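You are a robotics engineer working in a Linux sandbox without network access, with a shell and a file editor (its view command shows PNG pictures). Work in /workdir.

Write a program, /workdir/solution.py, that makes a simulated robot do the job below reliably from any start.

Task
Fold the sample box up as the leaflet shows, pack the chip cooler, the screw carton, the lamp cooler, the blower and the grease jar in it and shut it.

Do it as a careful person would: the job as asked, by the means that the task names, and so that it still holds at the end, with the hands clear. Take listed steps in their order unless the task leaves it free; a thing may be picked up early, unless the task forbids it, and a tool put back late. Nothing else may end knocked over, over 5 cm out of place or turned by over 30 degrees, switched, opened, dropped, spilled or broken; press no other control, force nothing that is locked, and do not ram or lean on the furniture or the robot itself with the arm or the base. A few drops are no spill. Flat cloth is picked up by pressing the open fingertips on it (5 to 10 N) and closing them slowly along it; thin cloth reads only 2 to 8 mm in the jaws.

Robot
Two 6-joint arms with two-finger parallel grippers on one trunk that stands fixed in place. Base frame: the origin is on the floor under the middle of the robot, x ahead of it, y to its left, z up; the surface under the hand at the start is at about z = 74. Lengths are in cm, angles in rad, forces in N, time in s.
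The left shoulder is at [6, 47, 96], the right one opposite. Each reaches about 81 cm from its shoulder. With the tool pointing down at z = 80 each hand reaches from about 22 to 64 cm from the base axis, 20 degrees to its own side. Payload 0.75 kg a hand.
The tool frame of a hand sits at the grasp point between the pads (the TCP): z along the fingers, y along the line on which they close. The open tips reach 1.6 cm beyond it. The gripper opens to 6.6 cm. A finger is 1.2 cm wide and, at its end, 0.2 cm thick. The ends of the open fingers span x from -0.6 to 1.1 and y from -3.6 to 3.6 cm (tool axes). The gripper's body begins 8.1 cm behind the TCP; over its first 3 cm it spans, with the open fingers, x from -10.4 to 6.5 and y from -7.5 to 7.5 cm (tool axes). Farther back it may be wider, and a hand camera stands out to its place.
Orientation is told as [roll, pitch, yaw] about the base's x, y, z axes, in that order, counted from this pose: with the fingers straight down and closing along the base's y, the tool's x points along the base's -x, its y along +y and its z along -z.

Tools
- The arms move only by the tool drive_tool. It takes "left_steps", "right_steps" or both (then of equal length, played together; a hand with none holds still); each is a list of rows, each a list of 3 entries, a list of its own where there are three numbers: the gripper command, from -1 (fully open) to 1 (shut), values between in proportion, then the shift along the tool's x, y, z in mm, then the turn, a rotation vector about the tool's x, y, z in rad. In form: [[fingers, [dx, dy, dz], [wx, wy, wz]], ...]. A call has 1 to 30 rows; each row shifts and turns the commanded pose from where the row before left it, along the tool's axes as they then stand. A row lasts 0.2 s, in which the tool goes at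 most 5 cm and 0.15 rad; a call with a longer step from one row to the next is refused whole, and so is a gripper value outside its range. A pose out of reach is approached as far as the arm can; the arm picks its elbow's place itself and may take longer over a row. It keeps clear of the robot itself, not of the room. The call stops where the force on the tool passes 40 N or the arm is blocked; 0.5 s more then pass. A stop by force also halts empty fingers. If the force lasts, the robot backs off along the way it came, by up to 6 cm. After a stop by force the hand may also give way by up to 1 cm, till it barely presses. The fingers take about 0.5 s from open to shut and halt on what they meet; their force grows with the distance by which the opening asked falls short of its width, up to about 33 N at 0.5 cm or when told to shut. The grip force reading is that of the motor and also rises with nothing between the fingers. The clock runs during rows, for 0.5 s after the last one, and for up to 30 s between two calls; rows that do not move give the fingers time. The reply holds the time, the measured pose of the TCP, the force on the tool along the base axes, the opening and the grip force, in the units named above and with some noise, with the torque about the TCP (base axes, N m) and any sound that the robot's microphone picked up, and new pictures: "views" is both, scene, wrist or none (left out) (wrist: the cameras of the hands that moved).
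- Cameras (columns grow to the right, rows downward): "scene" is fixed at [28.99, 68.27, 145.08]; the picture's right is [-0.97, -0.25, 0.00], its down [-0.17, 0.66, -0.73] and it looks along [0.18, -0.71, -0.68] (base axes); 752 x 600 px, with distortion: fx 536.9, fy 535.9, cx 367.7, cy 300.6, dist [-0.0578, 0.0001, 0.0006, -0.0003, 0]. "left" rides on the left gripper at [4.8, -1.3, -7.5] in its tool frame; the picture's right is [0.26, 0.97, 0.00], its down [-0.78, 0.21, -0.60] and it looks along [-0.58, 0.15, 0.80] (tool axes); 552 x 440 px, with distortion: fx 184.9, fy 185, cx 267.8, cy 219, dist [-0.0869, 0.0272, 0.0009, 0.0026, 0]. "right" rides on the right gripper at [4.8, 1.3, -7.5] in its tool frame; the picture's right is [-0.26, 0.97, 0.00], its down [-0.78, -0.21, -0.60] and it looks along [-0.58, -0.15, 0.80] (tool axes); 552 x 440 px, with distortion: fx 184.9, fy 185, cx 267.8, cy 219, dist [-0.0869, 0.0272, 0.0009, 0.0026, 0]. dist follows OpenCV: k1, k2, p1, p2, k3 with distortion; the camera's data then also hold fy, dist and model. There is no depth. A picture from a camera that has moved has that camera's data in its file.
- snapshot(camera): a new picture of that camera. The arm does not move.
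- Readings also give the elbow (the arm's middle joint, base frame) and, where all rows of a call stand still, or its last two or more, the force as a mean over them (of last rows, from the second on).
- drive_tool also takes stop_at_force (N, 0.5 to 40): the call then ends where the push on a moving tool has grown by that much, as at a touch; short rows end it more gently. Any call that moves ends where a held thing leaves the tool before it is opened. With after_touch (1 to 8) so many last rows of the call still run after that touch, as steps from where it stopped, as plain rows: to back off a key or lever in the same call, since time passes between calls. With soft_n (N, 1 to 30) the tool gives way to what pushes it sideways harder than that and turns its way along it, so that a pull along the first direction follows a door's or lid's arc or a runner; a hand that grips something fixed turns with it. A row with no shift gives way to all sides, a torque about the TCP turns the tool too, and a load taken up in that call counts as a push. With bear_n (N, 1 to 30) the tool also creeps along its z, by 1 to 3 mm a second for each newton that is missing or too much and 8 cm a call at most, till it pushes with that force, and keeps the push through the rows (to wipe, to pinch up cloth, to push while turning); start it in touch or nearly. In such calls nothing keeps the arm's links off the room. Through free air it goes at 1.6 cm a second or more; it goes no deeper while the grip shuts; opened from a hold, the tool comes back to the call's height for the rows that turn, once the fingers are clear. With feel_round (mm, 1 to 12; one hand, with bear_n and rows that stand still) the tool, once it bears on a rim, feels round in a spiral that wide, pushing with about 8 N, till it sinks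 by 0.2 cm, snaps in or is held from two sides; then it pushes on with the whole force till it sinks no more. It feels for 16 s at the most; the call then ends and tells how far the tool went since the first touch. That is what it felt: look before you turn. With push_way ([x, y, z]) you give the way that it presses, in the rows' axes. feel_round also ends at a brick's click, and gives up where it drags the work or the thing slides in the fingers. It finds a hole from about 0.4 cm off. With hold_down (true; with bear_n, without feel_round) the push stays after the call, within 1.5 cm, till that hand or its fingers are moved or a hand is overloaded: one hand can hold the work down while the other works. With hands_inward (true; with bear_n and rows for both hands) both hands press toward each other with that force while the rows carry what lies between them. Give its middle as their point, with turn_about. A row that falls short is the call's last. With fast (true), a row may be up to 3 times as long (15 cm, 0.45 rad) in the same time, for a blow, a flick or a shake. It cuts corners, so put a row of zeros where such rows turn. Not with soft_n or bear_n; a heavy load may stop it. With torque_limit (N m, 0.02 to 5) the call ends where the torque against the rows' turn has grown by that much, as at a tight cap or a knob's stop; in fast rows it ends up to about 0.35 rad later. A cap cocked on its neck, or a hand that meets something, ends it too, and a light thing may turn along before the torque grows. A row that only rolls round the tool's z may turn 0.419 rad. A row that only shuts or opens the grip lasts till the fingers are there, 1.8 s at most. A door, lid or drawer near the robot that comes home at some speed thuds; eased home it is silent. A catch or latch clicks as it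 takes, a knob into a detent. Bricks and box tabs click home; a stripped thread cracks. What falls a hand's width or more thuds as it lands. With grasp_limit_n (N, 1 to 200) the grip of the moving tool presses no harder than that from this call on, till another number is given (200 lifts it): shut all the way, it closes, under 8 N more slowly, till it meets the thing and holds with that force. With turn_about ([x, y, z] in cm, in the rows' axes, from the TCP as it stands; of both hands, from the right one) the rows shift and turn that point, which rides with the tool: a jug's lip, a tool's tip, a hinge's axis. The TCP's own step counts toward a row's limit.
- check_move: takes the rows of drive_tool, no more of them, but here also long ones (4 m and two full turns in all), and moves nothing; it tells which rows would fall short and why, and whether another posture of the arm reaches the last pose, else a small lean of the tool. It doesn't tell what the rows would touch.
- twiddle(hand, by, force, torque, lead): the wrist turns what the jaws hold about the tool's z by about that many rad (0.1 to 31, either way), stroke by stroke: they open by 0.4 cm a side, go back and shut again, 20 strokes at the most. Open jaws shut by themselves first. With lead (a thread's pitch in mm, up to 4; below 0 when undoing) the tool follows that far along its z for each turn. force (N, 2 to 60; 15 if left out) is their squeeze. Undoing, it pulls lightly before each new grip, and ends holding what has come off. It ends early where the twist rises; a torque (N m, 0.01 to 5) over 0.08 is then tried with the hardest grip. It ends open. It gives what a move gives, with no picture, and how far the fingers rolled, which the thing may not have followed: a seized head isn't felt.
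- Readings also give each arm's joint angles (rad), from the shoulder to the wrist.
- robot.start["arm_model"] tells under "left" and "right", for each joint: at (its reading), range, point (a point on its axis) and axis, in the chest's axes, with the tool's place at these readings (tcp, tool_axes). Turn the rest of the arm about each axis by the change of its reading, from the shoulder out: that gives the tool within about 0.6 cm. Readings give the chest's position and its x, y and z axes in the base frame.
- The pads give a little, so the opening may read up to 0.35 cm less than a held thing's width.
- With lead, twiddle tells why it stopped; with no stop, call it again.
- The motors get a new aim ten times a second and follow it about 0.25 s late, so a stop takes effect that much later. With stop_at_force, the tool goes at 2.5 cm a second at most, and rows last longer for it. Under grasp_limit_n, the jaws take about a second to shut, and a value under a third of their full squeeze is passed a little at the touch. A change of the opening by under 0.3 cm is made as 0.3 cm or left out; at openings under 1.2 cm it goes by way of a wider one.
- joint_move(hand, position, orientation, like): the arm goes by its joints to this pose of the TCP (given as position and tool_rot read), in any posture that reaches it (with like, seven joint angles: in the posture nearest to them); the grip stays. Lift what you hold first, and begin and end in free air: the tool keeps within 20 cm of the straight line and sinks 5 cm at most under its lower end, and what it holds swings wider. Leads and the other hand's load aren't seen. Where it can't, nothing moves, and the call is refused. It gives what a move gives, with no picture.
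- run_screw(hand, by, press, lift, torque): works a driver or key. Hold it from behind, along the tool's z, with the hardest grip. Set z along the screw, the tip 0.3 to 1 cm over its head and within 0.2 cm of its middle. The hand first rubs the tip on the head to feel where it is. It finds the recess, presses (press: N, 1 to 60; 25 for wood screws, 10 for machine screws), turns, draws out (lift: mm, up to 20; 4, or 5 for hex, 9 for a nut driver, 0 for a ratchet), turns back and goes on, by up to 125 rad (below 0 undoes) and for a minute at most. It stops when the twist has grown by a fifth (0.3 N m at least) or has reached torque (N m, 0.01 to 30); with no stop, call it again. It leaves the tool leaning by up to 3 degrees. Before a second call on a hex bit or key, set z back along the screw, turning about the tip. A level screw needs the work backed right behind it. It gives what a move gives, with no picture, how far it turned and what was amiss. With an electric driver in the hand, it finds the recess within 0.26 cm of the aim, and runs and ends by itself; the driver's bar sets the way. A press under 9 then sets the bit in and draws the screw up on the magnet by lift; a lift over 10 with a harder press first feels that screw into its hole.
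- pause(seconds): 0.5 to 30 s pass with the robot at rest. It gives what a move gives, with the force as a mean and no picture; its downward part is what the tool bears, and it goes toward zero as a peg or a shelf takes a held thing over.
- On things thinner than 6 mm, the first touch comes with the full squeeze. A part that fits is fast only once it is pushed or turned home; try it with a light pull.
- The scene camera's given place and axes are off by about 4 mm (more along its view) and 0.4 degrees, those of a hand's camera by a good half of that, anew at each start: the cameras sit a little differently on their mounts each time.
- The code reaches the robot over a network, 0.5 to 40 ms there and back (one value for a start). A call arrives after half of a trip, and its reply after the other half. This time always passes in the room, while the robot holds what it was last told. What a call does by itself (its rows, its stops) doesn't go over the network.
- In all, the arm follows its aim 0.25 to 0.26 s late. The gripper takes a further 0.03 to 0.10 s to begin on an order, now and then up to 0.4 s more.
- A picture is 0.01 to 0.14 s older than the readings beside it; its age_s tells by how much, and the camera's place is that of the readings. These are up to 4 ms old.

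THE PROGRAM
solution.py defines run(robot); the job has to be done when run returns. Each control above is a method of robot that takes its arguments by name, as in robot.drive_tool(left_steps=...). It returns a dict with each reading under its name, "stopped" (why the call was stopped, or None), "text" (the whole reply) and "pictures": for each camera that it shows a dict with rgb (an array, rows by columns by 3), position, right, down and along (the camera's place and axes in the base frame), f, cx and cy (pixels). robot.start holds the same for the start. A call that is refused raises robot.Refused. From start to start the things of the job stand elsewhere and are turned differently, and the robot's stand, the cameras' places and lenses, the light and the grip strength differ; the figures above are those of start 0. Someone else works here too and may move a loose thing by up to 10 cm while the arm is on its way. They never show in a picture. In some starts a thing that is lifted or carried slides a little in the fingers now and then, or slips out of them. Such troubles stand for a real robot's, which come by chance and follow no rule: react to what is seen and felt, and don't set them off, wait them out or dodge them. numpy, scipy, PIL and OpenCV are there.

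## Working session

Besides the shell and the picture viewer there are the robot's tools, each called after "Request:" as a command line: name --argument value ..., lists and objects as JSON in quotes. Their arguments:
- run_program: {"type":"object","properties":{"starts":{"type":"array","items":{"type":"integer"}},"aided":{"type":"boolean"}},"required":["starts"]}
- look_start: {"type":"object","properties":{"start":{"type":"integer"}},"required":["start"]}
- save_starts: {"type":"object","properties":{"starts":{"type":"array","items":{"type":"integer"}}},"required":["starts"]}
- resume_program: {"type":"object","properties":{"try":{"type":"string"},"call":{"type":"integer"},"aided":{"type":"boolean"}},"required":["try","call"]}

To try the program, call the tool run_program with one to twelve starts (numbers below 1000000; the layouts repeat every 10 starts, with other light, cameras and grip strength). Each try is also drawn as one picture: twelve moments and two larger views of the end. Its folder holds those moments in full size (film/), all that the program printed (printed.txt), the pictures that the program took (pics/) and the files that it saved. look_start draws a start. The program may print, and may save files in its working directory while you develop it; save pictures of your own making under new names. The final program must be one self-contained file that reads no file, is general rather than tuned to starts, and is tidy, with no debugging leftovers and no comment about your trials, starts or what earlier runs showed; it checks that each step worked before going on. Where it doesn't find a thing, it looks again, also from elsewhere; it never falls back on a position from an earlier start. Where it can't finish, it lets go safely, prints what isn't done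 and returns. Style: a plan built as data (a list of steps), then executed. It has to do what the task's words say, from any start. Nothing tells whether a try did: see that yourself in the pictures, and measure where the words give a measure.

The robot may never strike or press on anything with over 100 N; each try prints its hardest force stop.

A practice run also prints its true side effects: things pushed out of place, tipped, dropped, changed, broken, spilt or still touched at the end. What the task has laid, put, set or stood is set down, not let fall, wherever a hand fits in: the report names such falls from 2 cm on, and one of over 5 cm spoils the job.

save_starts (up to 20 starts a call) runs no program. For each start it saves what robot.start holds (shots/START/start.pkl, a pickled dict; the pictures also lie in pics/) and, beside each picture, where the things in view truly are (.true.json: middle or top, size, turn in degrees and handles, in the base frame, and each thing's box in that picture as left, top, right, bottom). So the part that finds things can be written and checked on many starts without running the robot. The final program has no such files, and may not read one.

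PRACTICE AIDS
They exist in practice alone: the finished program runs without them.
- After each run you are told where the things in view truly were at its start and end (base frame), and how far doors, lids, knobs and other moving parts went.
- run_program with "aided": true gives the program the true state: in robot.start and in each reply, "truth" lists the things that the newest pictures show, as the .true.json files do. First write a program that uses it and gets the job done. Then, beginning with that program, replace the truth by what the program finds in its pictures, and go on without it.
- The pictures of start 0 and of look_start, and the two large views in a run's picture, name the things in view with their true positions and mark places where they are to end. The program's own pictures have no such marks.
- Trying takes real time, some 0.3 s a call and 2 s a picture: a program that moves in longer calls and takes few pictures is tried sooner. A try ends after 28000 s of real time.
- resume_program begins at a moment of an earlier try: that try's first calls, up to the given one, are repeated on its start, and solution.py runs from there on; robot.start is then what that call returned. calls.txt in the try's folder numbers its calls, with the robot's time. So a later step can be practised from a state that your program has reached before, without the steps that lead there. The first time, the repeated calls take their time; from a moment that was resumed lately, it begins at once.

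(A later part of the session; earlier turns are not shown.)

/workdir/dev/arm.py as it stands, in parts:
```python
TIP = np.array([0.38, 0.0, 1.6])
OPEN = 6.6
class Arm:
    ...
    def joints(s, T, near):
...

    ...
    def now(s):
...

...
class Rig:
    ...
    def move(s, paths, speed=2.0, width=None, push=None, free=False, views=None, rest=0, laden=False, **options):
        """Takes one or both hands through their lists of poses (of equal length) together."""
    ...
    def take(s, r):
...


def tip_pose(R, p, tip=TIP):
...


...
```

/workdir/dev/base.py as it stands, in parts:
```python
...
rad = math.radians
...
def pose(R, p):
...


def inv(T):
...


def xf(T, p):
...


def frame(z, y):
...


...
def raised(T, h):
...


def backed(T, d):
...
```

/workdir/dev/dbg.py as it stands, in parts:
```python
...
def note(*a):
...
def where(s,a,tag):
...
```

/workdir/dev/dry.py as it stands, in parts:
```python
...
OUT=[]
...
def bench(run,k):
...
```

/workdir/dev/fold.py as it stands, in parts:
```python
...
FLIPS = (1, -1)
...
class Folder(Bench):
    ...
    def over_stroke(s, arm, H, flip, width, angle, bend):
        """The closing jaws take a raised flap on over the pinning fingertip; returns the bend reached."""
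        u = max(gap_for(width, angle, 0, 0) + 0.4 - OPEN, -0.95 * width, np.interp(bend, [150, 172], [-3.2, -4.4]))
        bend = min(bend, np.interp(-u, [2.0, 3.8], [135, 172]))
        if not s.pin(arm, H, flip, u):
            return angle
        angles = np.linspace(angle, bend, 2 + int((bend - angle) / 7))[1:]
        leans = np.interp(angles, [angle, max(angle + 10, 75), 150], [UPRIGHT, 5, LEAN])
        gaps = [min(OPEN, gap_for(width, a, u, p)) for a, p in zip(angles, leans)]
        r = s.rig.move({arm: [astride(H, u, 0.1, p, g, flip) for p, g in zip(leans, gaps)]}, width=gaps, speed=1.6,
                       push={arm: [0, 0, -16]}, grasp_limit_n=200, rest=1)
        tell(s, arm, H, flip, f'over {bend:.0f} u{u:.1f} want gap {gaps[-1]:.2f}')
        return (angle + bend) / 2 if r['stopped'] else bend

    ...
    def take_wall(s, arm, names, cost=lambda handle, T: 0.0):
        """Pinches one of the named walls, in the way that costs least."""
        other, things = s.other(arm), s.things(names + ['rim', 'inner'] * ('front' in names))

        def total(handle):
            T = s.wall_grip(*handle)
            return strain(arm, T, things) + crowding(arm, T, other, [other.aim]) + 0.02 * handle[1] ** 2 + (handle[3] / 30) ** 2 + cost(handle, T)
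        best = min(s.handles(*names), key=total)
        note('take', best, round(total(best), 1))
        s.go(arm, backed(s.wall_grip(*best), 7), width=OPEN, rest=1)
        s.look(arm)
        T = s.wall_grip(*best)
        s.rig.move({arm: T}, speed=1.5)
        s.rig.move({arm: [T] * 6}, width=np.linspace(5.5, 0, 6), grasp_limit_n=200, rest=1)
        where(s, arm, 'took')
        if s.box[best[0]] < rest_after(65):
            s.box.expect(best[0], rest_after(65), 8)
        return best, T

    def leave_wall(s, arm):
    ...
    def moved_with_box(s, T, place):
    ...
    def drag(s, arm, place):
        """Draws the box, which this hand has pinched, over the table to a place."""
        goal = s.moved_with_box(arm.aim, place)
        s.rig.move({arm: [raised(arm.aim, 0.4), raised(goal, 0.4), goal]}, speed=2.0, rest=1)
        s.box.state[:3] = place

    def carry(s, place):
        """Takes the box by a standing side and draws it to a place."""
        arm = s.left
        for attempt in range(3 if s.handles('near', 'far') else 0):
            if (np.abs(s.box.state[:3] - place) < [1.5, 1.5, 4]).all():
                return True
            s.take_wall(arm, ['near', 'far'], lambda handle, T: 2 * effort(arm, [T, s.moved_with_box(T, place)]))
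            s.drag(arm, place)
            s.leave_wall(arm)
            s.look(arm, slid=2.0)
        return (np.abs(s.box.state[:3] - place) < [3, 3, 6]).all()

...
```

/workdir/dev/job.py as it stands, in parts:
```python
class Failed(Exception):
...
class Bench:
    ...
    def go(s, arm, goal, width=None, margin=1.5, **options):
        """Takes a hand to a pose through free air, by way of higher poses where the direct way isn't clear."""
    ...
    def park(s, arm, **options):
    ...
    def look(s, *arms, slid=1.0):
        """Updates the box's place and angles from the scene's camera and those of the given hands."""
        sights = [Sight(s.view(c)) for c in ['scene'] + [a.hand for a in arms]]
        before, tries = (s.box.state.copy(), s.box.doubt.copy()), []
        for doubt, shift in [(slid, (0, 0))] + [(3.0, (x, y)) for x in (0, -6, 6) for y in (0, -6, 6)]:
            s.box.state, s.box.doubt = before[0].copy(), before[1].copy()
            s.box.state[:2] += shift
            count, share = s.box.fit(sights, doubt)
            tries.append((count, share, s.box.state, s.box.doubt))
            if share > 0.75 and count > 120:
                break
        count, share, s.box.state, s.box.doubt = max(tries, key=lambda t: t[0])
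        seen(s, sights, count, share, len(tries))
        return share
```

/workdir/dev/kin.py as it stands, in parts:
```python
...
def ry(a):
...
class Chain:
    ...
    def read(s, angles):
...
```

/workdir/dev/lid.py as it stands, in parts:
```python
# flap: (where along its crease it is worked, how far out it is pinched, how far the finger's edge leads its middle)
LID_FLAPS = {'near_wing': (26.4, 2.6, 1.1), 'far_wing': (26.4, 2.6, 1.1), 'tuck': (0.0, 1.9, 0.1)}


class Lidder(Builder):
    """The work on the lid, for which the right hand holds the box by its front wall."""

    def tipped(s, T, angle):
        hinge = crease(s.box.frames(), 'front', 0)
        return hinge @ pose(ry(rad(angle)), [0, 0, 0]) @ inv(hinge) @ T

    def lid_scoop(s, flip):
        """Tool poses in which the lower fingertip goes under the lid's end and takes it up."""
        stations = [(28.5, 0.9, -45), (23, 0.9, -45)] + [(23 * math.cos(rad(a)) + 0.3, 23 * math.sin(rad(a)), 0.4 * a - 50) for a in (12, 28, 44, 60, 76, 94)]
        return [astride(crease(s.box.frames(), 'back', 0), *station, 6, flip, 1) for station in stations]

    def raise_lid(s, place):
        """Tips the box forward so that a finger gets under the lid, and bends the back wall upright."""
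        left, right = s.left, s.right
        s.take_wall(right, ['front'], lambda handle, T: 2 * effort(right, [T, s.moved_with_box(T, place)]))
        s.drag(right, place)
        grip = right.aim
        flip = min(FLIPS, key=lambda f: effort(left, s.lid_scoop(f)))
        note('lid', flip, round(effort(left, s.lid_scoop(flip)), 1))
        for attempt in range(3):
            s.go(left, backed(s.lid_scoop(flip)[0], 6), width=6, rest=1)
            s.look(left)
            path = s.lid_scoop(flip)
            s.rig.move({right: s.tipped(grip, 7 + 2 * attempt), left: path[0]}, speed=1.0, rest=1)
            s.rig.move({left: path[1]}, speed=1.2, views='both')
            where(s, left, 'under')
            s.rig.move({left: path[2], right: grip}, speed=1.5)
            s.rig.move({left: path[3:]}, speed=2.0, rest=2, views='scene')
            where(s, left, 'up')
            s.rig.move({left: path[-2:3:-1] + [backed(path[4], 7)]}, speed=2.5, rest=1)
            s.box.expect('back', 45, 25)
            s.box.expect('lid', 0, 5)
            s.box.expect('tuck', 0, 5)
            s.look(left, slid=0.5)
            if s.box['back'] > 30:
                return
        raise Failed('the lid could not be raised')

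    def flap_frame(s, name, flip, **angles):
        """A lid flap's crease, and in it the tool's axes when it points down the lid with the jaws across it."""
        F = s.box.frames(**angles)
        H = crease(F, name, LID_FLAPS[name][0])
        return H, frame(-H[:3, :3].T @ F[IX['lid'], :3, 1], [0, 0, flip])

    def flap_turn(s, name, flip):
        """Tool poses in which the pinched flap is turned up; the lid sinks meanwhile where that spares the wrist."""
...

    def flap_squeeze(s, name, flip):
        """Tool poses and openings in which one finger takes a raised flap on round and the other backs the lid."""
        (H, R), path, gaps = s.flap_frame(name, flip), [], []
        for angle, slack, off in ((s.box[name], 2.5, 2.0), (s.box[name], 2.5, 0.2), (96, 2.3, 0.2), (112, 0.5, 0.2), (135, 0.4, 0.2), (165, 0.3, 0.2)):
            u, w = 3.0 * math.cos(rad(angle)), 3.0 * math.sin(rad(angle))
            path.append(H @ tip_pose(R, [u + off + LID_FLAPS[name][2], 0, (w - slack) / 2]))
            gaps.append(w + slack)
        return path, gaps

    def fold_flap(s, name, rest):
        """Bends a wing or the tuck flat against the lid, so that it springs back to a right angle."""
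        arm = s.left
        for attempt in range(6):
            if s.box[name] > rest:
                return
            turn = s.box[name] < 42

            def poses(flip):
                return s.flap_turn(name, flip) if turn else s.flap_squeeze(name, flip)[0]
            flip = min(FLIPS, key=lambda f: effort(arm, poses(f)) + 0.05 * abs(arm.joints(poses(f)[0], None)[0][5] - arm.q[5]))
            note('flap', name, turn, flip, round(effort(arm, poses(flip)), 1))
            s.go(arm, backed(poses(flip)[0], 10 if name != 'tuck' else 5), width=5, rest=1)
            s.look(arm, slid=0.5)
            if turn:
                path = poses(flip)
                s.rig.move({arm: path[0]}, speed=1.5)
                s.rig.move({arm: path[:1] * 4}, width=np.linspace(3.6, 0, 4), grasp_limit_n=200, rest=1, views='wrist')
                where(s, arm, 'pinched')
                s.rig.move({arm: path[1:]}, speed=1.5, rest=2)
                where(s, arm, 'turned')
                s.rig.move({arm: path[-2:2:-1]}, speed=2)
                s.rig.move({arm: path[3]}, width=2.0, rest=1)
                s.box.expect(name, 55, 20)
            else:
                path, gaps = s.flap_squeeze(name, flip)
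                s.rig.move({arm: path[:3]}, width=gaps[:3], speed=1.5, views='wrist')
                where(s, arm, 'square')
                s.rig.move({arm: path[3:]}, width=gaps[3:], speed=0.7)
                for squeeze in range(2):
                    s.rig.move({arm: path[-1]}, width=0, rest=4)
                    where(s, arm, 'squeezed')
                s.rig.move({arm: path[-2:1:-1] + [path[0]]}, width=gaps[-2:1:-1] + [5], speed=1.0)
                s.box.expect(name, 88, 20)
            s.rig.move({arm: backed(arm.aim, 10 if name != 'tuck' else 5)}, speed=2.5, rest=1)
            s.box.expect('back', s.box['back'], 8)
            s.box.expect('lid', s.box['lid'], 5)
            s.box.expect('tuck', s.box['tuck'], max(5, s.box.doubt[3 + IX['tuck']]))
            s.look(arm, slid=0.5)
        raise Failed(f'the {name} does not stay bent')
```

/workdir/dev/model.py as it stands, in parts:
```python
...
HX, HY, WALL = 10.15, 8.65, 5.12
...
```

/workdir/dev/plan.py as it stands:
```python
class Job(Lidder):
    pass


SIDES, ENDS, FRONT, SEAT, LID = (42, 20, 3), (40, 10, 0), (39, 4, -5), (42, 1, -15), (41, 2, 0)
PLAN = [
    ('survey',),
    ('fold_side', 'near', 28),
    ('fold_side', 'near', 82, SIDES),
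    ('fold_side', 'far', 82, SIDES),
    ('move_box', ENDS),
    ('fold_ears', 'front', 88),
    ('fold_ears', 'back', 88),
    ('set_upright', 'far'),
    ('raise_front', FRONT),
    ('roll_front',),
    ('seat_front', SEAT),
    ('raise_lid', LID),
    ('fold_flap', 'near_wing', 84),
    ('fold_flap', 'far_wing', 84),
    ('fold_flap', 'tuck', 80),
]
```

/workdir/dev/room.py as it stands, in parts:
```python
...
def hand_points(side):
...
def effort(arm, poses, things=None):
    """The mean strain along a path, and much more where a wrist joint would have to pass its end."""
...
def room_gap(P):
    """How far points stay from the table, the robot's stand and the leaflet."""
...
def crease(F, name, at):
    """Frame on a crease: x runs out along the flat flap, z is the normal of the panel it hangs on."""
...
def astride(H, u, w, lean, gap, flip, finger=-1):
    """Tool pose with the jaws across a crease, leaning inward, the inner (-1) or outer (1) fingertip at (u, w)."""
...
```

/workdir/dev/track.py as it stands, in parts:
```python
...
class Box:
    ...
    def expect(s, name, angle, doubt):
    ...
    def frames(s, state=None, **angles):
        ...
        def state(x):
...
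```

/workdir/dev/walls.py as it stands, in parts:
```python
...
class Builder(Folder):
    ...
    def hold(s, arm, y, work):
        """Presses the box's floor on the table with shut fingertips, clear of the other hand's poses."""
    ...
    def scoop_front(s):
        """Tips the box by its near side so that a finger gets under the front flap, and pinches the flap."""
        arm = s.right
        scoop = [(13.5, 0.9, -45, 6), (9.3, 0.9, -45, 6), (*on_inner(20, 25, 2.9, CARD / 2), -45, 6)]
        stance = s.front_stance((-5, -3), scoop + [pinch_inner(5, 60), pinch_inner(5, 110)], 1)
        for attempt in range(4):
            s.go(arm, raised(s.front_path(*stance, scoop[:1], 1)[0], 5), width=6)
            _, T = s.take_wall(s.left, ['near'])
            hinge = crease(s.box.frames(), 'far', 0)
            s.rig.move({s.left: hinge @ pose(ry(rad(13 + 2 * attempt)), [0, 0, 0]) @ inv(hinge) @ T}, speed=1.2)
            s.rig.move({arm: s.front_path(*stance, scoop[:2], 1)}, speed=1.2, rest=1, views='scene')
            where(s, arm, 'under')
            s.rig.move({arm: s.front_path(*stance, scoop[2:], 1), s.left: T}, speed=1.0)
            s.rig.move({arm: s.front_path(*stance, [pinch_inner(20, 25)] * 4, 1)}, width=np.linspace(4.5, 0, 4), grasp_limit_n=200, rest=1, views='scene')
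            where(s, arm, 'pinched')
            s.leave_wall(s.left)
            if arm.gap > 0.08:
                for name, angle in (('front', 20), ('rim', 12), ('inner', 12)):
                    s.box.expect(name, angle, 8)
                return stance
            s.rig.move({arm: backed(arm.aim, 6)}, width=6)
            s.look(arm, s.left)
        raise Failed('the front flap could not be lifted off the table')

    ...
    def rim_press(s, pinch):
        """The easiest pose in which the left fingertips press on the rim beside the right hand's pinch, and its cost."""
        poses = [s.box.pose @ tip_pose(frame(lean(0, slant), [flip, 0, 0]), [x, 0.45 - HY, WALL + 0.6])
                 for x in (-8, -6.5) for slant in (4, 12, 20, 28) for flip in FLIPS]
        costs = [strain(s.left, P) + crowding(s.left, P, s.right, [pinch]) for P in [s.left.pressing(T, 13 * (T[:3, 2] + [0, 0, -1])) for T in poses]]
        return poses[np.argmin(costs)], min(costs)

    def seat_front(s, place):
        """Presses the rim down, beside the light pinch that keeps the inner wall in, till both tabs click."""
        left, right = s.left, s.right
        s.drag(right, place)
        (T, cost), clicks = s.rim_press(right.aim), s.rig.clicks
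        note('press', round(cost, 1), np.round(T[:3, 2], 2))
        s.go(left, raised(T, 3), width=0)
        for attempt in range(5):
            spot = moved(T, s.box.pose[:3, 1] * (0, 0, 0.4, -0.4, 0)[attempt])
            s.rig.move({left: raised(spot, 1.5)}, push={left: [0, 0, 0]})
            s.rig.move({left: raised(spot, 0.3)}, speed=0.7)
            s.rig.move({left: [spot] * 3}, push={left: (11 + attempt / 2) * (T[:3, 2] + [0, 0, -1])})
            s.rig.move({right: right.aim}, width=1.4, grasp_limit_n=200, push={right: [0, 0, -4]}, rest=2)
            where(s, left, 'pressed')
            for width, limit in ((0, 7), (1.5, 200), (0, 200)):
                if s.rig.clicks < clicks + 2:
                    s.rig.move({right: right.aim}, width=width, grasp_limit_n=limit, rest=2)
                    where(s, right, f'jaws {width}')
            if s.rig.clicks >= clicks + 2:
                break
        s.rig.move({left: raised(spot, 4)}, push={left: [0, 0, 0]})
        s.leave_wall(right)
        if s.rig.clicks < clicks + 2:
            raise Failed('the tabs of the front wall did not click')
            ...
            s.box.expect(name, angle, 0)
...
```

```bash
cd /workdir/dev; python3 - <<'E'
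import re
s=open('lid.py').read()
a=s.index('class Lidder'); b=s.index('    def flap_frame')
s=s[:a]+'''class Lidder(Builder):
    """The work on the lid, for which the right hand holds the box."""

    def lid_scoop(s, flip):
        """Tool poses in which the lower fingertip goes under the lid's end and takes it up."""
        stations = [(28.5, 0.9, -45), (23, 0.9, -45)] + [(23 * math.cos(rad(a)) + 0.3, 23 * math.sin(rad(a)), 0.4 * a - 50) for a in (12, 28, 44, 60, 76, 96)]
        return [astride(crease(s.box.frames(), 'back', -2), *station, 6, flip, 1) for station in stations]

    def raise_lid(s, place):
        """Tips the box by its near side so that a finger gets under the lid, and bends the back wall upright."""
        left, right = s.left, s.right
        s.take_wall(right, ['near'], lambda handle, T: 2 * effort(right, [T, s.moved_with_box(T, place)]))
        s.drag(right, place)
        grip = right.aim
        flip = min(FLIPS, key=lambda f: effort(left, s.lid_scoop(f)))
        note('lid', flip, round(effort(left, s.lid_scoop(flip)), 1))
        for attempt in range(3):
            s.go(left, backed(s.lid_scoop(flip)[0], 6), width=6, rest=1)
            s.look(left, slid=0.5)
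            path = s.lid_scoop(flip)
            s.rig.move({right: s.tipped(grip, 13 + 2 * attempt), left: path[0]}, speed=1.0, push={right: [0, 0, 0]}, rest=1)
            s.rig.move({left: path[1]}, speed=1.2, views='scene')
            where(s, left, 'under')
            s.rig.move({left: path[2], right: grip}, speed=1.2)
            s.rig.move({left: path[3:]}, speed=2.0, push={right: [0, 0, -10]}, rest=2)
            where(s, left, 'up')
            s.rig.move({left: path[-2:3:-1] + [backed(path[4], 7)]}, speed=2.5, rest=1)
            s.box.expect('back', 30, 15)
            s.box.expect('lid', 7, 4)
            s.box.expect('tuck', 0, 4)
            s.look(left, slid=0.5)
            if s.box['back'] + s.box['lid'] > 22:
                s.leave_wall(right)
                return
        raise Failed('the lid could not be raised')

'''+s[b:]
s=s.replace('''        arm = s.left
        for attempt in range(6):
            if s.box[name] > rest:
                return
''','''        arm = s.left
        if not s.right.push.any():
            s.hold(s.right, 3.0, [T for n in LID_FLAPS for T in s.flap_turn(n, 1)[::5]])
        for attempt in range(6):
            if s.box[name] > rest:
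                return
''')
s=s.replace("s.rig.move({left: path[3:]}, speed=2.0, push={right: [0, 0, -10]}, rest=2)","s.rig.move({right: grip}, push={right: [0, 0, -10]})\n            s.rig.move({left: path[3:]}, speed=2.0, rest=2)")
s=s.replace("grasp_limit_n=200, rest=1, views='wrist')","grasp_limit_n=200, rest=1)").replace("speed=1.5, views='wrist')","speed=1.5)")
open('lid.py','w').write(s)

s=open('fold.py').read()
s=s.replace('''        s.rig.move({arm: [raised(arm.aim, 0.4), raised(goal, 0.4), goal]}, speed=2.0, rest=1)
        s.box.state[:3] = place
''','''        s.rig.move({arm: [raised(arm.aim, 0.4), raised(goal, 0.4), goal]}, speed=2.0, rest=1)
        s.box.state[:3] = place
        s.box.state[:2] += arm.now[:2, 3] - goal[:2, 3]

    def tipped(s, T, angle):
        """Where a pose that rides with the box lies when the box is tipped about its far edge."""
        hinge = crease(s.box.frames(), 'far', 0)
        return hinge @ pose(ry(rad(angle)), [0, 0, 0]) @ inv(hinge) @ T
''')
open('fold.py','w').write(s)
s=open('walls.py').read()
s=s.replace('''            hinge = crease(s.box.frames(), 'far', 0)
            s.rig.move({s.left: hinge @ pose(ry(rad(13 + 2 * attempt)), [0, 0, 0]) @ inv(hinge) @ T}, speed=1.2)
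''','''            s.rig.move({s.left: s.tipped(T, 13 + 2 * attempt)}, speed=1.2)
''')
s=s.replace("[x, 0.45 - HY, WALL + 0.6]","[x, 0.7 - HY, WALL + 0.6]")
s=s.replace('''        s.go(left, raised(T, 3), width=0)
        for attempt in range(5):''','''        s.go(left, raised(T, 5), width=0, rest=1)
        s.look(left, slid=0.5)
        T = s.rim_press(right.aim)[0]
        for attempt in range(5):''')
open('walls.py','w').write(s)
s=open('job.py').read()
s=s.replace('''            if share > 0.75 and count > 120:''','''            if slid <= 0.5 or (share > 0.6 and count > 120):''')
open('job.py','w').write(s)
E
./mk.py 15 064 10
```

```text
resume 064_start1 ['630 964.2 s drive_tool'] 964.2
```

Request:
resume_program --try "064_start1" --call 630 --aided true

```text
start 1: the program crashed; ended at 999 s after 26 calls; force stops 0; side effects: none; picture: runs/065_start1/film.png
truly, at the start (base frame, cm): sample box middle [42.0, 3.9, 74.1], turned 13.0 degrees; chip cooler middle [36.5, -21.9, 75.2], turned -65.0 degrees; sample box inside top [42.0, 4.0, 74.3], turned 13.0 degrees; screw carton middle [42.6, -34.2, 75.1], turned -107.0 degrees; lamp cooler middle [46.3, -25.4, 75.2], turned -98.0 degrees; blower middle [60.3, -19.6, 75.0], turned -125.0 degrees; grease jar middle [57.0, -35.9, 75.4], turned -105.0 degrees; sample box left side middle [29.6, 1.0, 74.1], turned to 0.0 degrees (shut 90.0, open 0.0); sample box left back ear middle [27.1, 11.9, 74.1], turned to 0.0 degrees (shut 90.0, open 0.0); sample box left front ear middle [32.1, -9.9, 74.1], turned to -0.0 degrees (shut 90.0, open 0.0); sample box back wall middle [39.5, 14.8, 74.1], turned to -0.0 degrees (shut 90.0, open 0.0); sample box front wall middle [44.5,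 -7.1, 74.1], turned to -0.0 degrees (shut 90.0, open 0.0); sample box wall top middle [45.2, -9.9, 74.1], turned to -0.0 degrees (shut 90.0, open 0.0); sample box left lid wing middle [25.6, 23.0, 74.1], turned to 0.0 degrees (shut 90.0, open 0.0); sample box inner wall middle [45.8, -12.6, 74.1], turned to -0.0 degrees (shut 90.0, open 0.0); sample box lid middle [37.1, 25.3, 74.1], turned to -0.0 degrees (shut 90.0, open 0.0)
truly, at the end (base frame, cm): sample box middle [42.1, 1.6, 74.2], turned -15.0 degrees; chip cooler middle [36.5, -21.9, 75.2], turned -65.0 degrees; sample box inside top [42.1, 1.8, 74.3], turned -15.0 degrees; screw carton middle [42.6, -34.2, 75.1], turned -107.0 degrees; lamp cooler middle [46.3, -25.4, 75.2], turned -98.0 degrees; blower middle [60.3, -19.6, 75.0], turned -125.0 degrees; grease jar middle [57.0, -35.9, 75.4], turned -105.0 degrees; sample box wall top middle [39.9, -6.4, 79.3], turned to 79.0 degrees (shut 90.0, open 0.0); sample box inner wall middle [40.0, -6.1, 76.9], turned to 100.1 degrees (shut 90.0, open 0.0); sample box front wall middle [39.8, -6.7, 76.7], turned to 89.5 degrees (shut 90.0, open 0.0); sample box left side middle [32.2, 4.3, 76.7], turned to 88.9 degrees (shut 90.0, open 0.0); sample box right side middle [51.9, -1.0, 76.7], turned to 88.9 degrees (shut 90.0, open 0.0); sample box left back ear middle [37.2, 12.0, 76.8], turned to 82.0 degrees (shut 90.0, open 0.0); sample box right back ear middle [51.4, 8.0, 76.8], turned to 85.0 degrees (shut 90.0, open 0.0); sample box back wall middle [45.0, 12.5, 74.2], turned to -0.0 degrees (shut 90.0, open 0.0); sample box lid middle [47.7, 22.8, 74.1], turned to 0.0 degrees (shut 90.0, open 0.0)
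truly, parts that move: sample box left side turns from 90 (shut) to 0 (open) degrees: 0 at the start, 0 to 89.6 on the way, 88.9 at the end; sample box left back ear turns from 90 (shut) to 0 (open) degrees: 0 at the start, 0 to 82.1 on the way, 82 at the end; sample box left front ear turns from 90 (shut) to 0 (open) degrees: -0 at the start, -0 to 93.5 on the way, 89.6 at the end; sample box back wall turns from 90 (shut) to 0 (open) degrees: -0 at the start, -0.6 to -0 on the way, -0 at the end; sample box front wall turns from 90 (shut) to 0 (open) degrees: -0 at the start, -0 to 90.6 on the way, 89.5 at the end; sample box wall top turns from 90 (shut) to 0 (open) degrees: -0 at the start, -0 to 80.5 on the way, 79 at the end; sample box left lid wing turns from 90 (shut) to 0 (open) degrees: 0 at the start, 0 to 0.1 on the way, 0.1 at the end; sample box inner wall turns from 90 (shut) to 0 (open) degrees: -0 at the start, -0 to 125 on the way, 100.1 at the end
Traceback (most recent call last):
  File "solution.py", line 1588, in run
    note('==',k,name,*args); getattr(s,name)(*args); checkpoint(s,k+1)
                             ~~~~~~~~~~~~~~~^^^^^^^
  File "solution.py", line 1408, in raise_lid
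    s.take_wall(right, ['near'], lambda handle, T: 2 * effort(right, [T, s.moved_with_box(T, place)]))
    ~~~~~~~~~~~^^^^^^^^^^^^^^^^^^^^^^^^^^^^^^^^^^^^^^^^^^^^^^^^^^^^^^^^^^^^^^^^^^^^^^^^^^^^^^^^^^^^^^^
  File "solution.py", line 1128, in take_wall
    s.go(arm, backed(s.wall_grip(*best), 7), width=OPEN, rest=1)
    ~~~~^^^^^^^^^^^^^^^^^^^^^^^^^^^^^^^^^^^^^^^^^^^^^^^^^^^^^^^^
  File "solution.py", line 909, in go
    return s.rig.move({arm: [arm.true(c) for c in best[1]]}, **{'speed': 4.0, 'free': True, 'width': width, **options})
           ~~~~~~~~~~^^^^^^^^^^^^^^^^^^^^^^^^^^^^^^^^^^^^^^^^^^^^^^^^^^^^^^^^^^^^^^^^^^^^^^^^^^^^^^^^^^^^^^^^^^^^^^^^^^
  File "solution.py", line 387, in move
    r = s.play(goals, views, laden, options)
  File "solution.py", line 419, in play
    s.settle(a)
    ~~~~~~~~^^^
  File "solution.py", line 429, in settle
    s.take(s.robot.joint_move(hand=a.hand, position=[float(v) for v in a.cmd[:3, 3]], orientation=[float(v) for v in e]))
           ~~~~~~~~~~~~~~~~~~^^^^^^^^^^^^^^^^^^^^^^^^^^^^^^^^^^^^^^^^^^^^^^^^^^^^^^^^^^^^^^^^^^^^^^^^^^^^^^^^^^^^^^^^^^^
  File "solution.py", line 1559, in call
    r=f(**kw)
Refused: it found no way there; nothing moved
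```

```bash
cd /workdir/dev; W=260 ./n
```

```text
/workdir/runs/065_start1
964 == 10 seat_front (42, 1, -15)
966 press 2.9 [0.45 -0.12 -0.88]
977 look#0 418 0.79 [41.6 1.7 -13.5] n90 f88 nF93 fF92 nB83 fB87 F90 R55 I122 | d[-0.3 -0.1 0.5] n90 f88 nF90 fF90 nB82 fB85 F90 R60 I119
981 pressed l tip[-8.2 -7.7 5.5] err[-0.2 0.3 -0.2] gap0.0 g20.2 F[-3. -15. 22.] n90 f88 nF90 fF90 nB82 fB85 F91 R69 I109 [41.9 1.8 -14.] 
983 jaws 0 r tip[4.3 -8.6 1.9] err[-0.1 0.4 0.] gap1.01 g6.8 F[-6. -2. 6.] n89 f88 nF90 fF90 nB82 fB85 F90 R69 I109 [42. 1.6 -15.] 
984 jaws 1.5 r tip[4.3 -8.6 1.9] err[-0.1 0.5 0.] gap1.5 g0.1 F[8. 9. 0.] n89 f88 nF90 fF90 nB82 fB85 F91 R69 I109 [42. 1.6 -15.] 
986 jaws 0 r tip[4.3 -8.6 1.9] err[-0.1 0.5 0.] gap0.91 g25.6 F[5. 5. 0.] n89 f88 nF90 fF90 nB82 fB85 F90 R69 I110 [42. 1.6 -15.] 
990 pressed l tip[-8.1 -7.6 5.4] err[-0.1 0.3 -0.3] gap0.0 g20.3 F[-2. -13. 19.] n89 f89 nF90 fF90 nB82 fB85 F91 R79 I100 [42. 1.6 -15.] 
990 ODD drive_tool {'heard': 'click, click'}
992 jaws 0 r tip[4.2 -8.6 1.9] err[-0.2 0.5 0.] gap0.91 g6.9 F[-3. -3. -0.] n89 f89 nF90 fF90 nB82 fB85 F90 R80 I100 [42. 1.6 -15.] 
996 look#1 661 0.87 [41.9 1.6 -14.7] n89 f89 nF90 fF90 nB83 fB85 F90 R81 I98 | d[-0.2 -0. 0.3] n89 f89 nF90 fF90 nB82 fB85 F90 R79 I100
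996 == 11 raise_lid (41, 2, 0)
996 take ('near', -4.5, -1, -24) 28.1
996 ODD drive_tool {'right hand out of reach, approached as far as the arm can': 'row 11 (row 11: the arm would meet the other arm; short by 0.6 cm and 0.07 rad)'}
```

```bash
cd /workdir/dev; python3 - <<'E'
s=open('lid.py').read()
s=s.replace('''        left, right = s.left, s.right
        s.take_wall(right, ['near']''','''        left, right = s.left, s.right
        s.park(left, width=6)
        s.take_wall(right, ['near']''')
open('lid.py','w').write(s)
s=open('arm.py').read()
s=s.replace('''        s.take(s.robot.joint_move(hand=a.hand, position=[float(v) for v in a.cmd[:3, 3]], orientation=[float(v) for v in e]))
        a.q_aim, a.way, a.push, a.unsure = a.q.copy(), np.zeros(6), np.zeros(3), False
''','''        try:
            s.take(s.robot.joint_move(hand=a.hand, position=[float(v) for v in a.cmd[:3, 3]], orientation=[float(v) for v in e]))
        except s.robot.Refused:
            return
        a.q_aim, a.way, a.push, a.unsure = a.q.copy(), np.zeros(6), np.zeros(3), False
''')
open('arm.py','w').write(s)
E
python3 - <<'E'
from dry import *
s=bench('065',11)
s.park(s.left)
for place in [(41,2,0),(42,0,0),(43,-2,0),(43,0,10),(43,0,-10),(44,2,0)]:
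    OUT.clear(); s=bench('065',11); s.park(s.left)
    try: s.raise_lid(place); s.box.expect('back',30,0); s.fold_flap('near_wing',84); s.fold_flap('far_wing',84); s.fold_flap('tuck',80)
    except Exception as e: print(e)
    print(place,OUT)
E
./mk.py 15 065 11
```

```text
(41, 2, 0) ["take ('near', -2, 1, -12) 0.3", 'lid 1 0.1', 'hold right 1.2 tilt 34', 'flap near_wing True -1 0.0', 'flap near_wing False -1 0.0', 'flap far_wing True -1 0.0', 'flap far_wing False -1 0.0', 'flap tuck True -1 0.0', 'flap tuck False -1 0.0']
(42, 0, 0) ["take ('near', -2, 1, -12) 0.3", 'lid 1 0.4', 'hold right 1.0 tilt 22', 'flap near_wing True -1 0.0', 'flap near_wing False -1 0.0', 'flap far_wing True -1 0.0', 'flap far_wing False -1 0.0', 'flap tuck True -1 0.0', 'flap tuck False -1 0.0']
(43, -2, 0) ["take ('near', -2, 1, -12) 0.3", 'lid 1 0.7', 'hold right 0.6 tilt 22', 'flap near_wing True -1 0.0', 'flap near_wing False -1 0.0', 'flap far_wing True -1 0.0', 'flap far_wing False -1 0.0', 'flap tuck True -1 0.1', 'flap tuck False -1 0.0']
(43, 0, 10) ["take ('near', -2, 1, -12) 0.3", 'lid 1 0.4', 'hold right 0.6 tilt 22', 'flap near_wing True -1 0.1', 'flap near_wing False -1 0.2', 'flap far_wing True -1 0.0', 'flap far_wing False -1 0.0', 'flap tuck True -1 0.0', 'flap tuck False -1 0.0']
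(43, 0, -10) ["take ('near', -2, 1, -12) 0.3", 'lid 1 0.6', 'hold right 1.3 tilt 34', 'flap near_wing True -1 0.0', 'flap near_wing False -1 0.0', 'flap far_wing True 1 1.6', 'flap far_wing False -1 2.3', 'flap tuck True -1 0.1', 'flap tuck False -1 0.0']
(44, 2, 0) ["take ('near', -2, 1, -12) 0.3", 'lid 1 0.3', 'hold right 1.6 tilt 34', 'flap near_wing True -1 0.0', 'flap near_wing False -1 0.0', 'flap far_wing True -1 0.0', 'flap far_wing False -1 0.0', 'flap tuck True -1 0.0', 'flap tuck False -1 0.0']
resume 065_start1 ['651 995.9 s drive_tool', '652 995.9 s snapshot'] 995.9
```

```bash
cd /workdir/dev; sed -i 's/(42, 1, -15), (41, 2, 0)/(42, 1, -15), (42, 0, 0)/' plan.py; ./mk.py 15 065 11
```

```text
resume 065_start1 ['651 995.9 s drive_tool', '652 995.9 s snapshot'] 995.9
```

Request:
resume_program --try "065_start1" --call 652 --aided true

```text
start 1: the program ran to its end; ended at 1172 s after 116 calls; force stops 0; side effects: sample box is still touched; picture: runs/066_start1/film.png
truly, at the start (base frame, cm): sample box middle [42.0, 3.9, 74.1], turned 13.0 degrees; chip cooler middle [36.5, -21.9, 75.2], turned -65.0 degrees; sample box inside top [42.0, 4.0, 74.3], turned 13.0 degrees; screw carton middle [42.6, -34.2, 75.1], turned -107.0 degrees; lamp cooler middle [46.3, -25.4, 75.2], turned -98.0 degrees; blower middle [60.3, -19.6, 75.0], turned -125.0 degrees; grease jar middle [57.0, -35.9, 75.4], turned -105.0 degrees; sample box left side middle [29.6, 1.0, 74.1], turned to 0.0 degrees (shut 90.0, open 0.0); sample box left back ear middle [27.1, 11.9, 74.1], turned to 0.0 degrees (shut 90.0, open 0.0); sample box left front ear middle [32.1, -9.9, 74.1], turned to -0.0 degrees (shut 90.0, open 0.0); sample box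 back wall middle [39.5, 14.8, 74.1], turned to -0.0 degrees (shut 90.0, open 0.0); sample box front wall middle [44.5, -7.1, 74.1], turned to -0.0 degrees (shut 90.0, open 0.0); sample box wall top middle [45.2, -9.9, 74.1], turned to -0.0 degrees (shut 90.0, open 0.0); sample box left lid wing middle [25.6, 23.0, 74.1], turned to 0.0 degrees (shut 90.0, open 0.0); sample box inner wall middle [45.8, -12.6, 74.1], turned to -0.0 degrees (shut 90.0, open 0.0); sample box lid middle [37.1, 25.3, 74.1], turned to -0.0 degrees (shut 90.0, open 0.0)
truly, at the end (base frame, cm): sample box middle [41.2, 0.5, 74.1], turned 10.0 degrees; chip cooler middle [36.5, -21.9, 75.2], turned -65.0 degrees; sample box inside top [41.1, 0.7, 74.3], turned 10.0 degrees; screw carton middle [42.6, -34.2, 75.1], turned -107.0 degrees; lamp cooler middle [46.3, -25.4, 75.2], turned -98.0 degrees; blower middle [60.3, -19.6, 75.0], turned -125.0 degrees; grease jar middle [57.0, -35.9, 75.4], turned -105.0 degrees; sample box left back ear middle [32.4, 7.8, 76.8], turned to 82.3 degrees (shut 90.0, open 0.0); sample box left side middle [31.1, -1.2, 76.7], turned to 88.6 degrees (shut 90.0, open 0.0); sample box back wall middle [39.3, 11.3, 75.4], turned to 29.1 degrees (shut 90.0, open 0.0); sample box inner wall middle [42.6, -7.3, 76.9], turned to 100.1 degrees (shut 90.0, open 0.0); sample box right back ear middle [46.9, 10.3, 76.8], turned to 85.0 degrees (shut 90.0, open 0.0); sample box wall top middle [42.6, -7.7, 79.3], turned to 78.9 degrees (shut 90.0, open 0.0); sample box right side middle [51.2, 2.3, 76.7], turned to 88.8 degrees (shut 90.0, open 0.0); sample box lid flap middle [36.0, 29.6, 85.1], turned to -3.4 degrees (shut 90.0, open 0.0); sample box right front ear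 middle [49.8, -6.4, 76.8], turned to 89.6 degrees (shut 90.0, open 0.0)
truly, parts that move: sample box left side turns from 90 (shut) to 0 (open) degrees: 0 at the start, 0 to 89.6 on the way, 88.6 at the end; sample box left back ear turns from 90 (shut) to 0 (open) degrees: 0 at the start, 0 to 89.2 on the way, 82.3 at the end; sample box left front ear turns from 90 (shut) to 0 (open) degrees: -0 at the start, -0 to 89.6 on the way, 89.6 at the end; sample box back wall turns from 90 (shut) to 0 (open) degrees: -0 at the start, -0.6 to 84.9 on the way, 29.1 at the end; sample box front wall turns from 90 (shut) to 0 (open) degrees: -0 at the start, -0 to 90.6 on the way, 89.6 at the end; sample box wall top turns from 90 (shut) to 0 (open) degrees: -0 at the start, -0 to 80.5 on the way, 78.9 at the end; sample box left lid wing turns from 90 (shut) to 0 (open) degrees: 0 at the start, 0 to 157.6 on the way, 88.8 at the end; sample box inner wall turns from 90 (shut) to 0 (open) degrees: -0 at the start, -0 to 121.1 on the way, 100.1 at the end
FAILED the far_wing does not stay bent
```

```bash
cd /workdir/dev; W=230 ./n | sed 's/n89 f89 nF90 fF90 //g; s/nB8. fB8. F90 //g'
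```

```text
/workdir/runs/066_start1
996 == 11 raise_lid (42, 0, 0)
1003 take ('near', -2, 1, -12) 0.3
1009 look#0 352 0.89 [41.8 1.6 -14.8] R81 I98 | d[-0.3 0. 0.2] R79 I100
1014 took r tip[-10.2 -1.6 2.] err[-0. 0.4 0.] gap0.21 g26.3 F[-0. -2. 5.] R79 I100 [42.1 1.7 -15.] 
1016 lid 1 0.4
1018 look#1 497 0.93 [42.3 -0.2 -1.1] R81 I98 | d[-0.2 0.1 -0.1] R79 I100
1022 under l tip[-2.1 29.6 3.2] err[-0.1 0.1 0.1] gap6.04 g0.1 F[6. 1. -8.] R79 I100 K3 fW1 [42.8 -0.3 -1.] 
1030 up l tip[-1.9 3.9 23.4] err[0.1 0.3 -0.1] gap6.06 g0.5 F[-14. 18. -7.] R79 I100 K85 L11 fW1 T2 [42.3 -0.5 -1.] 
1033 look#2 332 0.76 [42. -0.4 -0.3] R81 I98 K28 L-2 | d[-0.3 0.1 -0.3] R79 I100 K27 L11 fW1 T1
1036 == 12 fold_flap near_wing 84
1036 hold right 0.7 tilt 22
1040 look#3 452 0.98 [42. -0.5 -0.4] R81 I98 K28 L-1 | d[-0.3 -0. -0.4] R79 I100 K27 fW1 T1
1044 held r tip[-2.3 2.9 0.3] err[-0.3 -0.1 -0.] gap0.0 g20.6 F[5. -1. 19.] R79 I100 K27 fW1 T1 [42.3 -0.5 0.] 
1044 flap near_wing True -1 0.0
1047 look#4 292 0.78 [42. -0.6 -0.4] R81 I98 K27 L-2 T3 | d[-0.2 -0.1 -0.4] R79 I100 K27 fW1 T1
1052 pinched l tip[-12.4 24.5 7.6] err[-0.1 -0.1 -0.2] gap0.19 g25.7 F[-6. 2. 6.] R79 I100 K26 fW1 T1 [42.2 -0.5 0.] 
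1057 turned l tip[-9.4 23.6 9.8] err[-0.4 0. -0.3] gap0.21 g26.0 F[-8. -3. 2.] R79 I100 K28 L-4 nW102 fW1 T-19 [42.2 -0.5 0.] 
1062 look#5 335 0.71 [41.9 -0.6 -0.2] R81 I98 K29 L-4 nW51 T-4 | d[-0.2 0. -0.2] R79 I100 K29 L-4 nW52 fW1 T-6
1062 flap near_wing False -1 0.0
1066 look#6 274 0.74 [41.9 -0.7 -0.1] R81 I98 K29 L-4 nW53 T-3 | d[-0.2 -0.1 -0.1] R79 I100 K29 L-4 nW52 fW1 T-6
1070 square l tip[-11.2 24.6 7.9] err[-0.5 0.1 -0.1] gap5.3 g0.1 F[-12. 3. 8.] R79 I100 K25 L-4 nW87 fW1 T-6 [42.1 -0.6 0.] 
1073 squeezed l tip[-9.3 24.7 7.5] err[-1.2 0.1 -0.4] gap0.23 g26.1 F[-18. 7. 8.] R79 I100 K32 L-9 nW157 fW1 T-6 [42.1 -1. -3.] 
1074 squeezed l tip[-9.2 24.6 7.5] err[-1.2 0.1 -0.4] gap0.23 g25.6 F[-17. 6. 8.] R79 I100 K32 L-9 nW158 fW1 T-6 [42.1 -1. -3.] 
1079 look#7 257 0.75 [41.8 -1.1 -2.8] R81 I98 K27 L-4 nW88 T-3 | d[-0.3 -0.1 0.2] R79 I100 K26 L-9 nW89 fW1 T-6
1079 == 13 fold_flap far_wing 84
1079 flap far_wing True -1 0.0
1083 look#8 225 0.68 [41.8 -1.1 -2.9] R81 I98 K27 L-4 nW88 T-6 | d[-0.3 -0.1 0.1] R79 I100 K26 L-9 nW89 fW1 T-6
1087 pinched l tip[12.3 24.8 7.2] err[0.1 -0. -0.1] gap0.19 g26.2 F[-9. 2. 4.] R79 I100 K26 L-9 nW89 T-6 [42.1 -1. -3.] 
1092 turned l tip[8.9 23.9 9.5] err[-0. 0.1 -0.2] gap0.21 g26.2 F[15. -1. -7.] R79 I100 K25 L-2 nW89 fW103 T-11 [42. -0.9 -3.] 
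1096 look#9 258 0.88 [41.8 -1. -2.4] R81 I98 K27 L-4 nW88 fW50 T-6 | d[-0.2 -0.1 0.6] R79 I100 K26 L-2 nW89 fW52 T-6
1096 flap far_wing False -1 0.0
1100 look#10 227 0.70 [41.8 -1. -2.4] R81 I98 K26 L-3 nW88 fW52 T-5 | d[-0.2 -0.1 0.6] R79 I100 K26 L-2 nW89 fW52 T-6
1104 square l tip[10.8 24.8 7.6] err[0.2 0.1 0.1] gap5.28 g0.1 F[18. -0. -8.] R79 I100 K26 L-2 nW89 fW85 T-6 [42. -0.9 -2.] 
1107 squeezed l tip[9. 25.6 8.2] err[0.9 0.8 0.7] gap0.0 g18.0 F[14. 1. -5.] R79 I100 K28 L-2 nW89 fW86 T-6 [41.7 -0.5 1.] 
1109 squeezed l tip[8.9 25.6 8.2] err[0.9 0.8 0.7] gap0.0 g18.2 F[14. 1. -4.] R79 I100 K28 L-2 nW89 fW86 T-6 [41.7 -0.5 1.] 
1113 look#11 165 0.47 [41.5 -0.5 1.3] R81 I98 K29 nW88 fW78 T-6 | d[-0.2 -0. 0.3] R79 I100 K30 L-2 nW89 fW58 T-6
1113 flap far_wing False -1 0.0
1115 look#12 270 0.65 [41.5 -0.5 1.4] R81 I98 K29 nW88 fW60 T-6 | d[-0.2 0. 0.4] R79 I100 K30 L-2 nW89 fW58 T-6
1118 square l tip[10.9 24.2 9.] err[0.3 0.2 0.] gap5.3 g0.0 F[16. -0. -7.] R79 I100 K29 L-2 nW89 fW84 T-6 [41.7 -0.5 1.] 
1122 squeezed l tip[9.1 24.8 9.5] err[1.1 0.8 0.7] gap0.29 g25.9 F[16. 1. -5.] R79 I100 K32 L-2 nW89 fW119 T-3 [41.5 -0.1 4.] 
1123 squeezed l tip[9.1 24.8 9.5] err[1. 0.8 0.6] gap0.25 g26.0 F[12. 3. -4.] R79 I100 K32 L-2 nW89 fW119 T-3 [41.4 -0.1 4.] 
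1127 look#13 183 0.53 [41.3 -0.2 4.2] R81 I98 K29 nW88 fW66 T-3 | d[-0.1 -0.1 0.2] R79 I100 K30 L-2 nW89 fW66 T-3
1127 flap far_wing False -1 0.0
1129 look#14 215 0.56 [41.3 -0.1 4.2] R81 I98 K29 nW88 fW67 T-3 | d[-0.1 -0. 0.2] R79 I100 K30 L-2 nW89 fW66 T-3
1132 square l tip[10.8 24.1 9.] err[0.2 0.1 0.1] gap5.3 g0.0 F[14. -0. -7.] R79 I100 K29 L-2 nW89 fW86 T-3 [41.4 -0.1 4.] 
1135 squeezed l tip[9.1 24.8 9.5] err[1.1 0.8 0.7] gap0.23 g26.0 F[17. 2. -6.] R79 I100 K32 L-2 nW89 fW120 T-3 [41.3 0.2 7.] 
1137 squeezed l tip[9.1 24.8 9.4] err[1. 0.8 0.6] gap0.21 g25.8 F[17. 3. -6.] R79 I100 K32 L-2 nW89 fW120 T-3 [41.3 0.2 7.] 
1141 look#15 215 0.64 [41.1 0.2 6.9] R81 I98 K28 L1 nW88 fW71 T-4 | d[-0.2 0. -0.1] R79 I100 K30 L-2 nW89 fW70 T-3
1141 flap far_wing False -1 0.0
1142 look#16 236 0.62 [41.1 0.2 7.] R81 I98 K28 L1 nW87 fW70 T-4 | d[-0.2 0. -0.] R79 I100 K30 L-2 nW89 fW70 T-3
1146 square l tip[10.8 24.1 9.1] err[0.2 0.1 0.1] gap5.34 g0.0 F[13. 0. -8.] R79 I100 K30 L-2 nW89 fW86 T-3 [41.3 0.2 7.] 
1149 squeezed l tip[9.2 24.7 9.4] err[1.2 0.7 0.6] gap0.21 g26.0 F[18. 3. -6.] R79 I100 K32 L-2 nW89 fW122 T-3 [41.2 0.5 10.] 
1150 squeezed l tip[9.2 24.7 9.4] err[1.1 0.7 0.6] gap0.21 g26.4 F[16. 4. -6.] R79 I100 K32 L-2 nW89 fW122 T-3 [41.2 0.5 10.] 
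1154 look#17 171 0.58 [41. 0.5 9.8] R81 I98 K28 L1 nW87 fW72 T-4 | d[-0.2 0. -0.2] R79 I100 K30 L-2 nW89 fW72 T-3
1154 flap far_wing False -1 0.0
1156 look#18 214 0.64 [41. 0.5 9.8] R81 I98 K28 L1 nW87 fW72 T-4 | d[-0.2 -0. -0.2] R79 I100 K30 L-2 nW89 fW72 T-3
1159 square l tip[11. 24.1 9.] err[0.3 0.1 0.1] gap5.24 g0.1 F[12. -0. -8.] R79 I100 K30 L-2 nW89 fW84 T-3 [41.2 0.5 10.] 
1167 squeezed l tip[8.7 24.3 9.2] err[0.7 0.3 0.3] gap0.36 g26.2 F[12. 0. -1.] R79 I100 K32 L-2 nW89 fW172 T-3 [41.2 0.5 10.] 
1168 squeezed l tip[8.7 24.3 9.2] err[0.7 0.3 0.3] gap0.36 g25.6 F[11. 1. -2.] R79 I100 K32 L-2 nW89 fW172 T-3 [41.2 0.6 10.] 
1172 look#19 224 0.70 [41. 0.5 10.2] R81 I98 K28 nW88 fW100 T-3 | d[-0.2 0. 0.2] R79 I100 K29 L-2 nW89 fW100 T-3
```

```bash
cd /workdir/dev; python3 - <<'E'
s=open('lid.py').read()
a=s.index('    def flap_squeeze'); b=s.index('    def fold_flap')
s=s[:a]+'''    def flap_squeeze(s, name, flip):
        """Tool poses and openings in which one finger takes a raised flap on round and the other backs the lid."""
        (H, R), path, gaps = s.flap_frame(name, flip), [], []
        for angle, off, slack in ((s.box[name], 1.5, 2.0), (s.box[name], 0.2, 2.0), (92, 0.15, 0.9), (104, 0.15, 0.2), (124, 0.15, 0.15), (145, 0.15, 0.15), (168, 0.15, 0.1)):
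            roll = rad(min(45 - slack * 5, 90 - angle / 2)) * (name != 'tuck')
            front, across, inward = ry(-rad(angle)) @ [3.3, 0, -off], ry(roll)[:, 2], -ry(roll)[:, 0]
            gap = min(OPEN, (front[2] + slack) / across[2])
            tool = frame(ry(roll) @ R[:, 2] + 0.36 * inward, across * flip)
            path.append(H @ tip_pose(tool, front - across * gap / 2 - 0.5 * inward * (name != 'tuck')))
            gaps.append(gap)
        return path, gaps

'''+s[b:]
s=s.replace('''                s.rig.move({arm: path[:3]}, width=gaps[:3], speed=1.5)
                where(s, arm, 'square')
                s.rig.move({arm: path[3:]}, width=gaps[3:], speed=0.7)
''','''                s.rig.move({arm: path[0]}, width=gaps[0])
                s.rig.move({arm: path[1:3]}, width=gaps[1:3], speed=1.2, push={arm: -3 * s.flap_frame(name, flip)[0][:3, 0]})
                where(s, arm, 'square')
                s.rig.move({arm: path[3:5]}, width=gaps[3:5], speed=0.7)
                where(s, arm, 'half')
                s.rig.move({arm: path[5:]}, width=gaps[5:], speed=0.7, push={arm: [0, 0, 0]})
''')
s=s.replace("width=gaps[-2:1:-1] + [5], speed=1.0)","width=gaps[-2:1:-1] + gaps[:1], speed=1.5)")
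s=s.replace("""LID_FLAPS = {'near_wing': (26.4, 2.6, 1.1), 'far_wing': (26.4, 2.6, 1.1), 'tuck': (0.0, 1.9, 0.1)}""","""LID_FLAPS = {'near_wing': (26.2, 2.6), 'far_wing': (26.2, 2.6), 'tuck': (0.0, 1.9)}""").replace(", how far the finger's edge leads its middle","")
open('lid.py','w').write(s)
E
python3 - <<'E'
from dry import *
for place in [(42,0,0),(42,0,5),(42,0,-5)]:
    OUT.clear(); s=bench('066',12); s.box.state[:3]=place
    try: s.fold_flap('near_wing',84); s.fold_flap('far_wing',84); s.fold_flap('tuck',80)
    except Exception as e: print(e)
    print(place,OUT)
s.box.expect('far_wing',52,0)
p,g=s.flap_squeeze('far_wing',-1); H=s.flap_frame('far_wing',-1)[0]
for T,w in zip(p,g): print(w, xf(inv(H)@T,TIP+[0,w/2,0]), xf(inv(H)@T,TIP-[0,w/2,0]), room_gap(xf(T,hand_points(1))), s.left.joints(T,None)[0])
E
./mk.py 15 066 12
```

```text
(42, 0, 0) ['hold right 0.7 tilt 34', 'flap near_wing True -1 0.0', 'flap near_wing False -1 0.4', 'flap far_wing True -1 0.0', 'flap far_wing False -1 0.9', 'flap tuck True -1 0.0', 'flap tuck False -1 0.0']
(42, 0, 5) ['hold right 0.6 tilt 22', 'flap near_wing True -1 0.1', 'flap near_wing False -1 2.0', 'flap far_wing True -1 0.0', 'flap far_wing False -1 0.7', 'flap tuck True -1 0.0', 'flap tuck False 1 0.0']
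(42, 0, -5) ['hold right 0.7 tilt 34', 'flap near_wing True -1 0.0', 'flap near_wing False -1 0.1', 'flap far_wing True -1 0.0', 'flap far_wing False -1 3.7', 'flap tuck True -1 0.0', 'flap tuck False -1 0.0']
4.488718913111192 [ 1.05 -0.   -2.29] [ 3.62 -0.    1.39] 0.9657650088173426 [-0.09  1.28  0.71 -1.18  1.7  -0.29]
5.46577796277523 [-0.54 -0.   -2.29] [ 2.6  -0.    2.19] 1.3239294668151729 [-0.09  1.2   0.86 -1.17  1.67 -0.22]
5.527606099659748 [-3.17  0.   -1.22] [0.41 0.   2.98] 1.281421690339414 [-0.09  1.08  1.11 -1.19  1.62 -0.19]
4.363219873984991 [-2.95  0.   -0.51] [-0.26  0.    2.93] 1.9653565338879275 [-0.1   1.07  1.11 -1.18  1.62 -0.16]
3.363396592244557 [-2.86 -0.   -0.38] [-1.28 -0.    2.58] 3.5805409505151573 [-0.11  1.06  1.1  -1.13  1.62 -0.01]
2.2707733619526698 [-2.82 -0.   -0.3 ] [-2.14 -0.    1.87] 4.063054212696912 [-0.11  1.04  1.1  -1.07  1.62  0.15]
0.9379690121988191 [-2.8  -0.   -0.15] [-2.7  -0.    0.78] 4.071054360061035 [-0.12  1.02  1.1  -1.01  1.6   0.32]
resume 066_start1 ['674 1036.3 s drive_tool'] 1036.3
```

```bash
cd /workdir/dev; sed -i 's/0.36 \* inward/0.26 * inward/; s/- 0.5 \* inward/- 0.6 * inward/; s/min(45 - slack \* 5, 90 - angle \/ 2)/min(45 - slack * 9, 90 - angle \/ 2)/' lid.py; ./mk.py 15 066 12
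```

```text
resume 066_start1 ['674 1036.3 s drive_tool'] 1036.3
```

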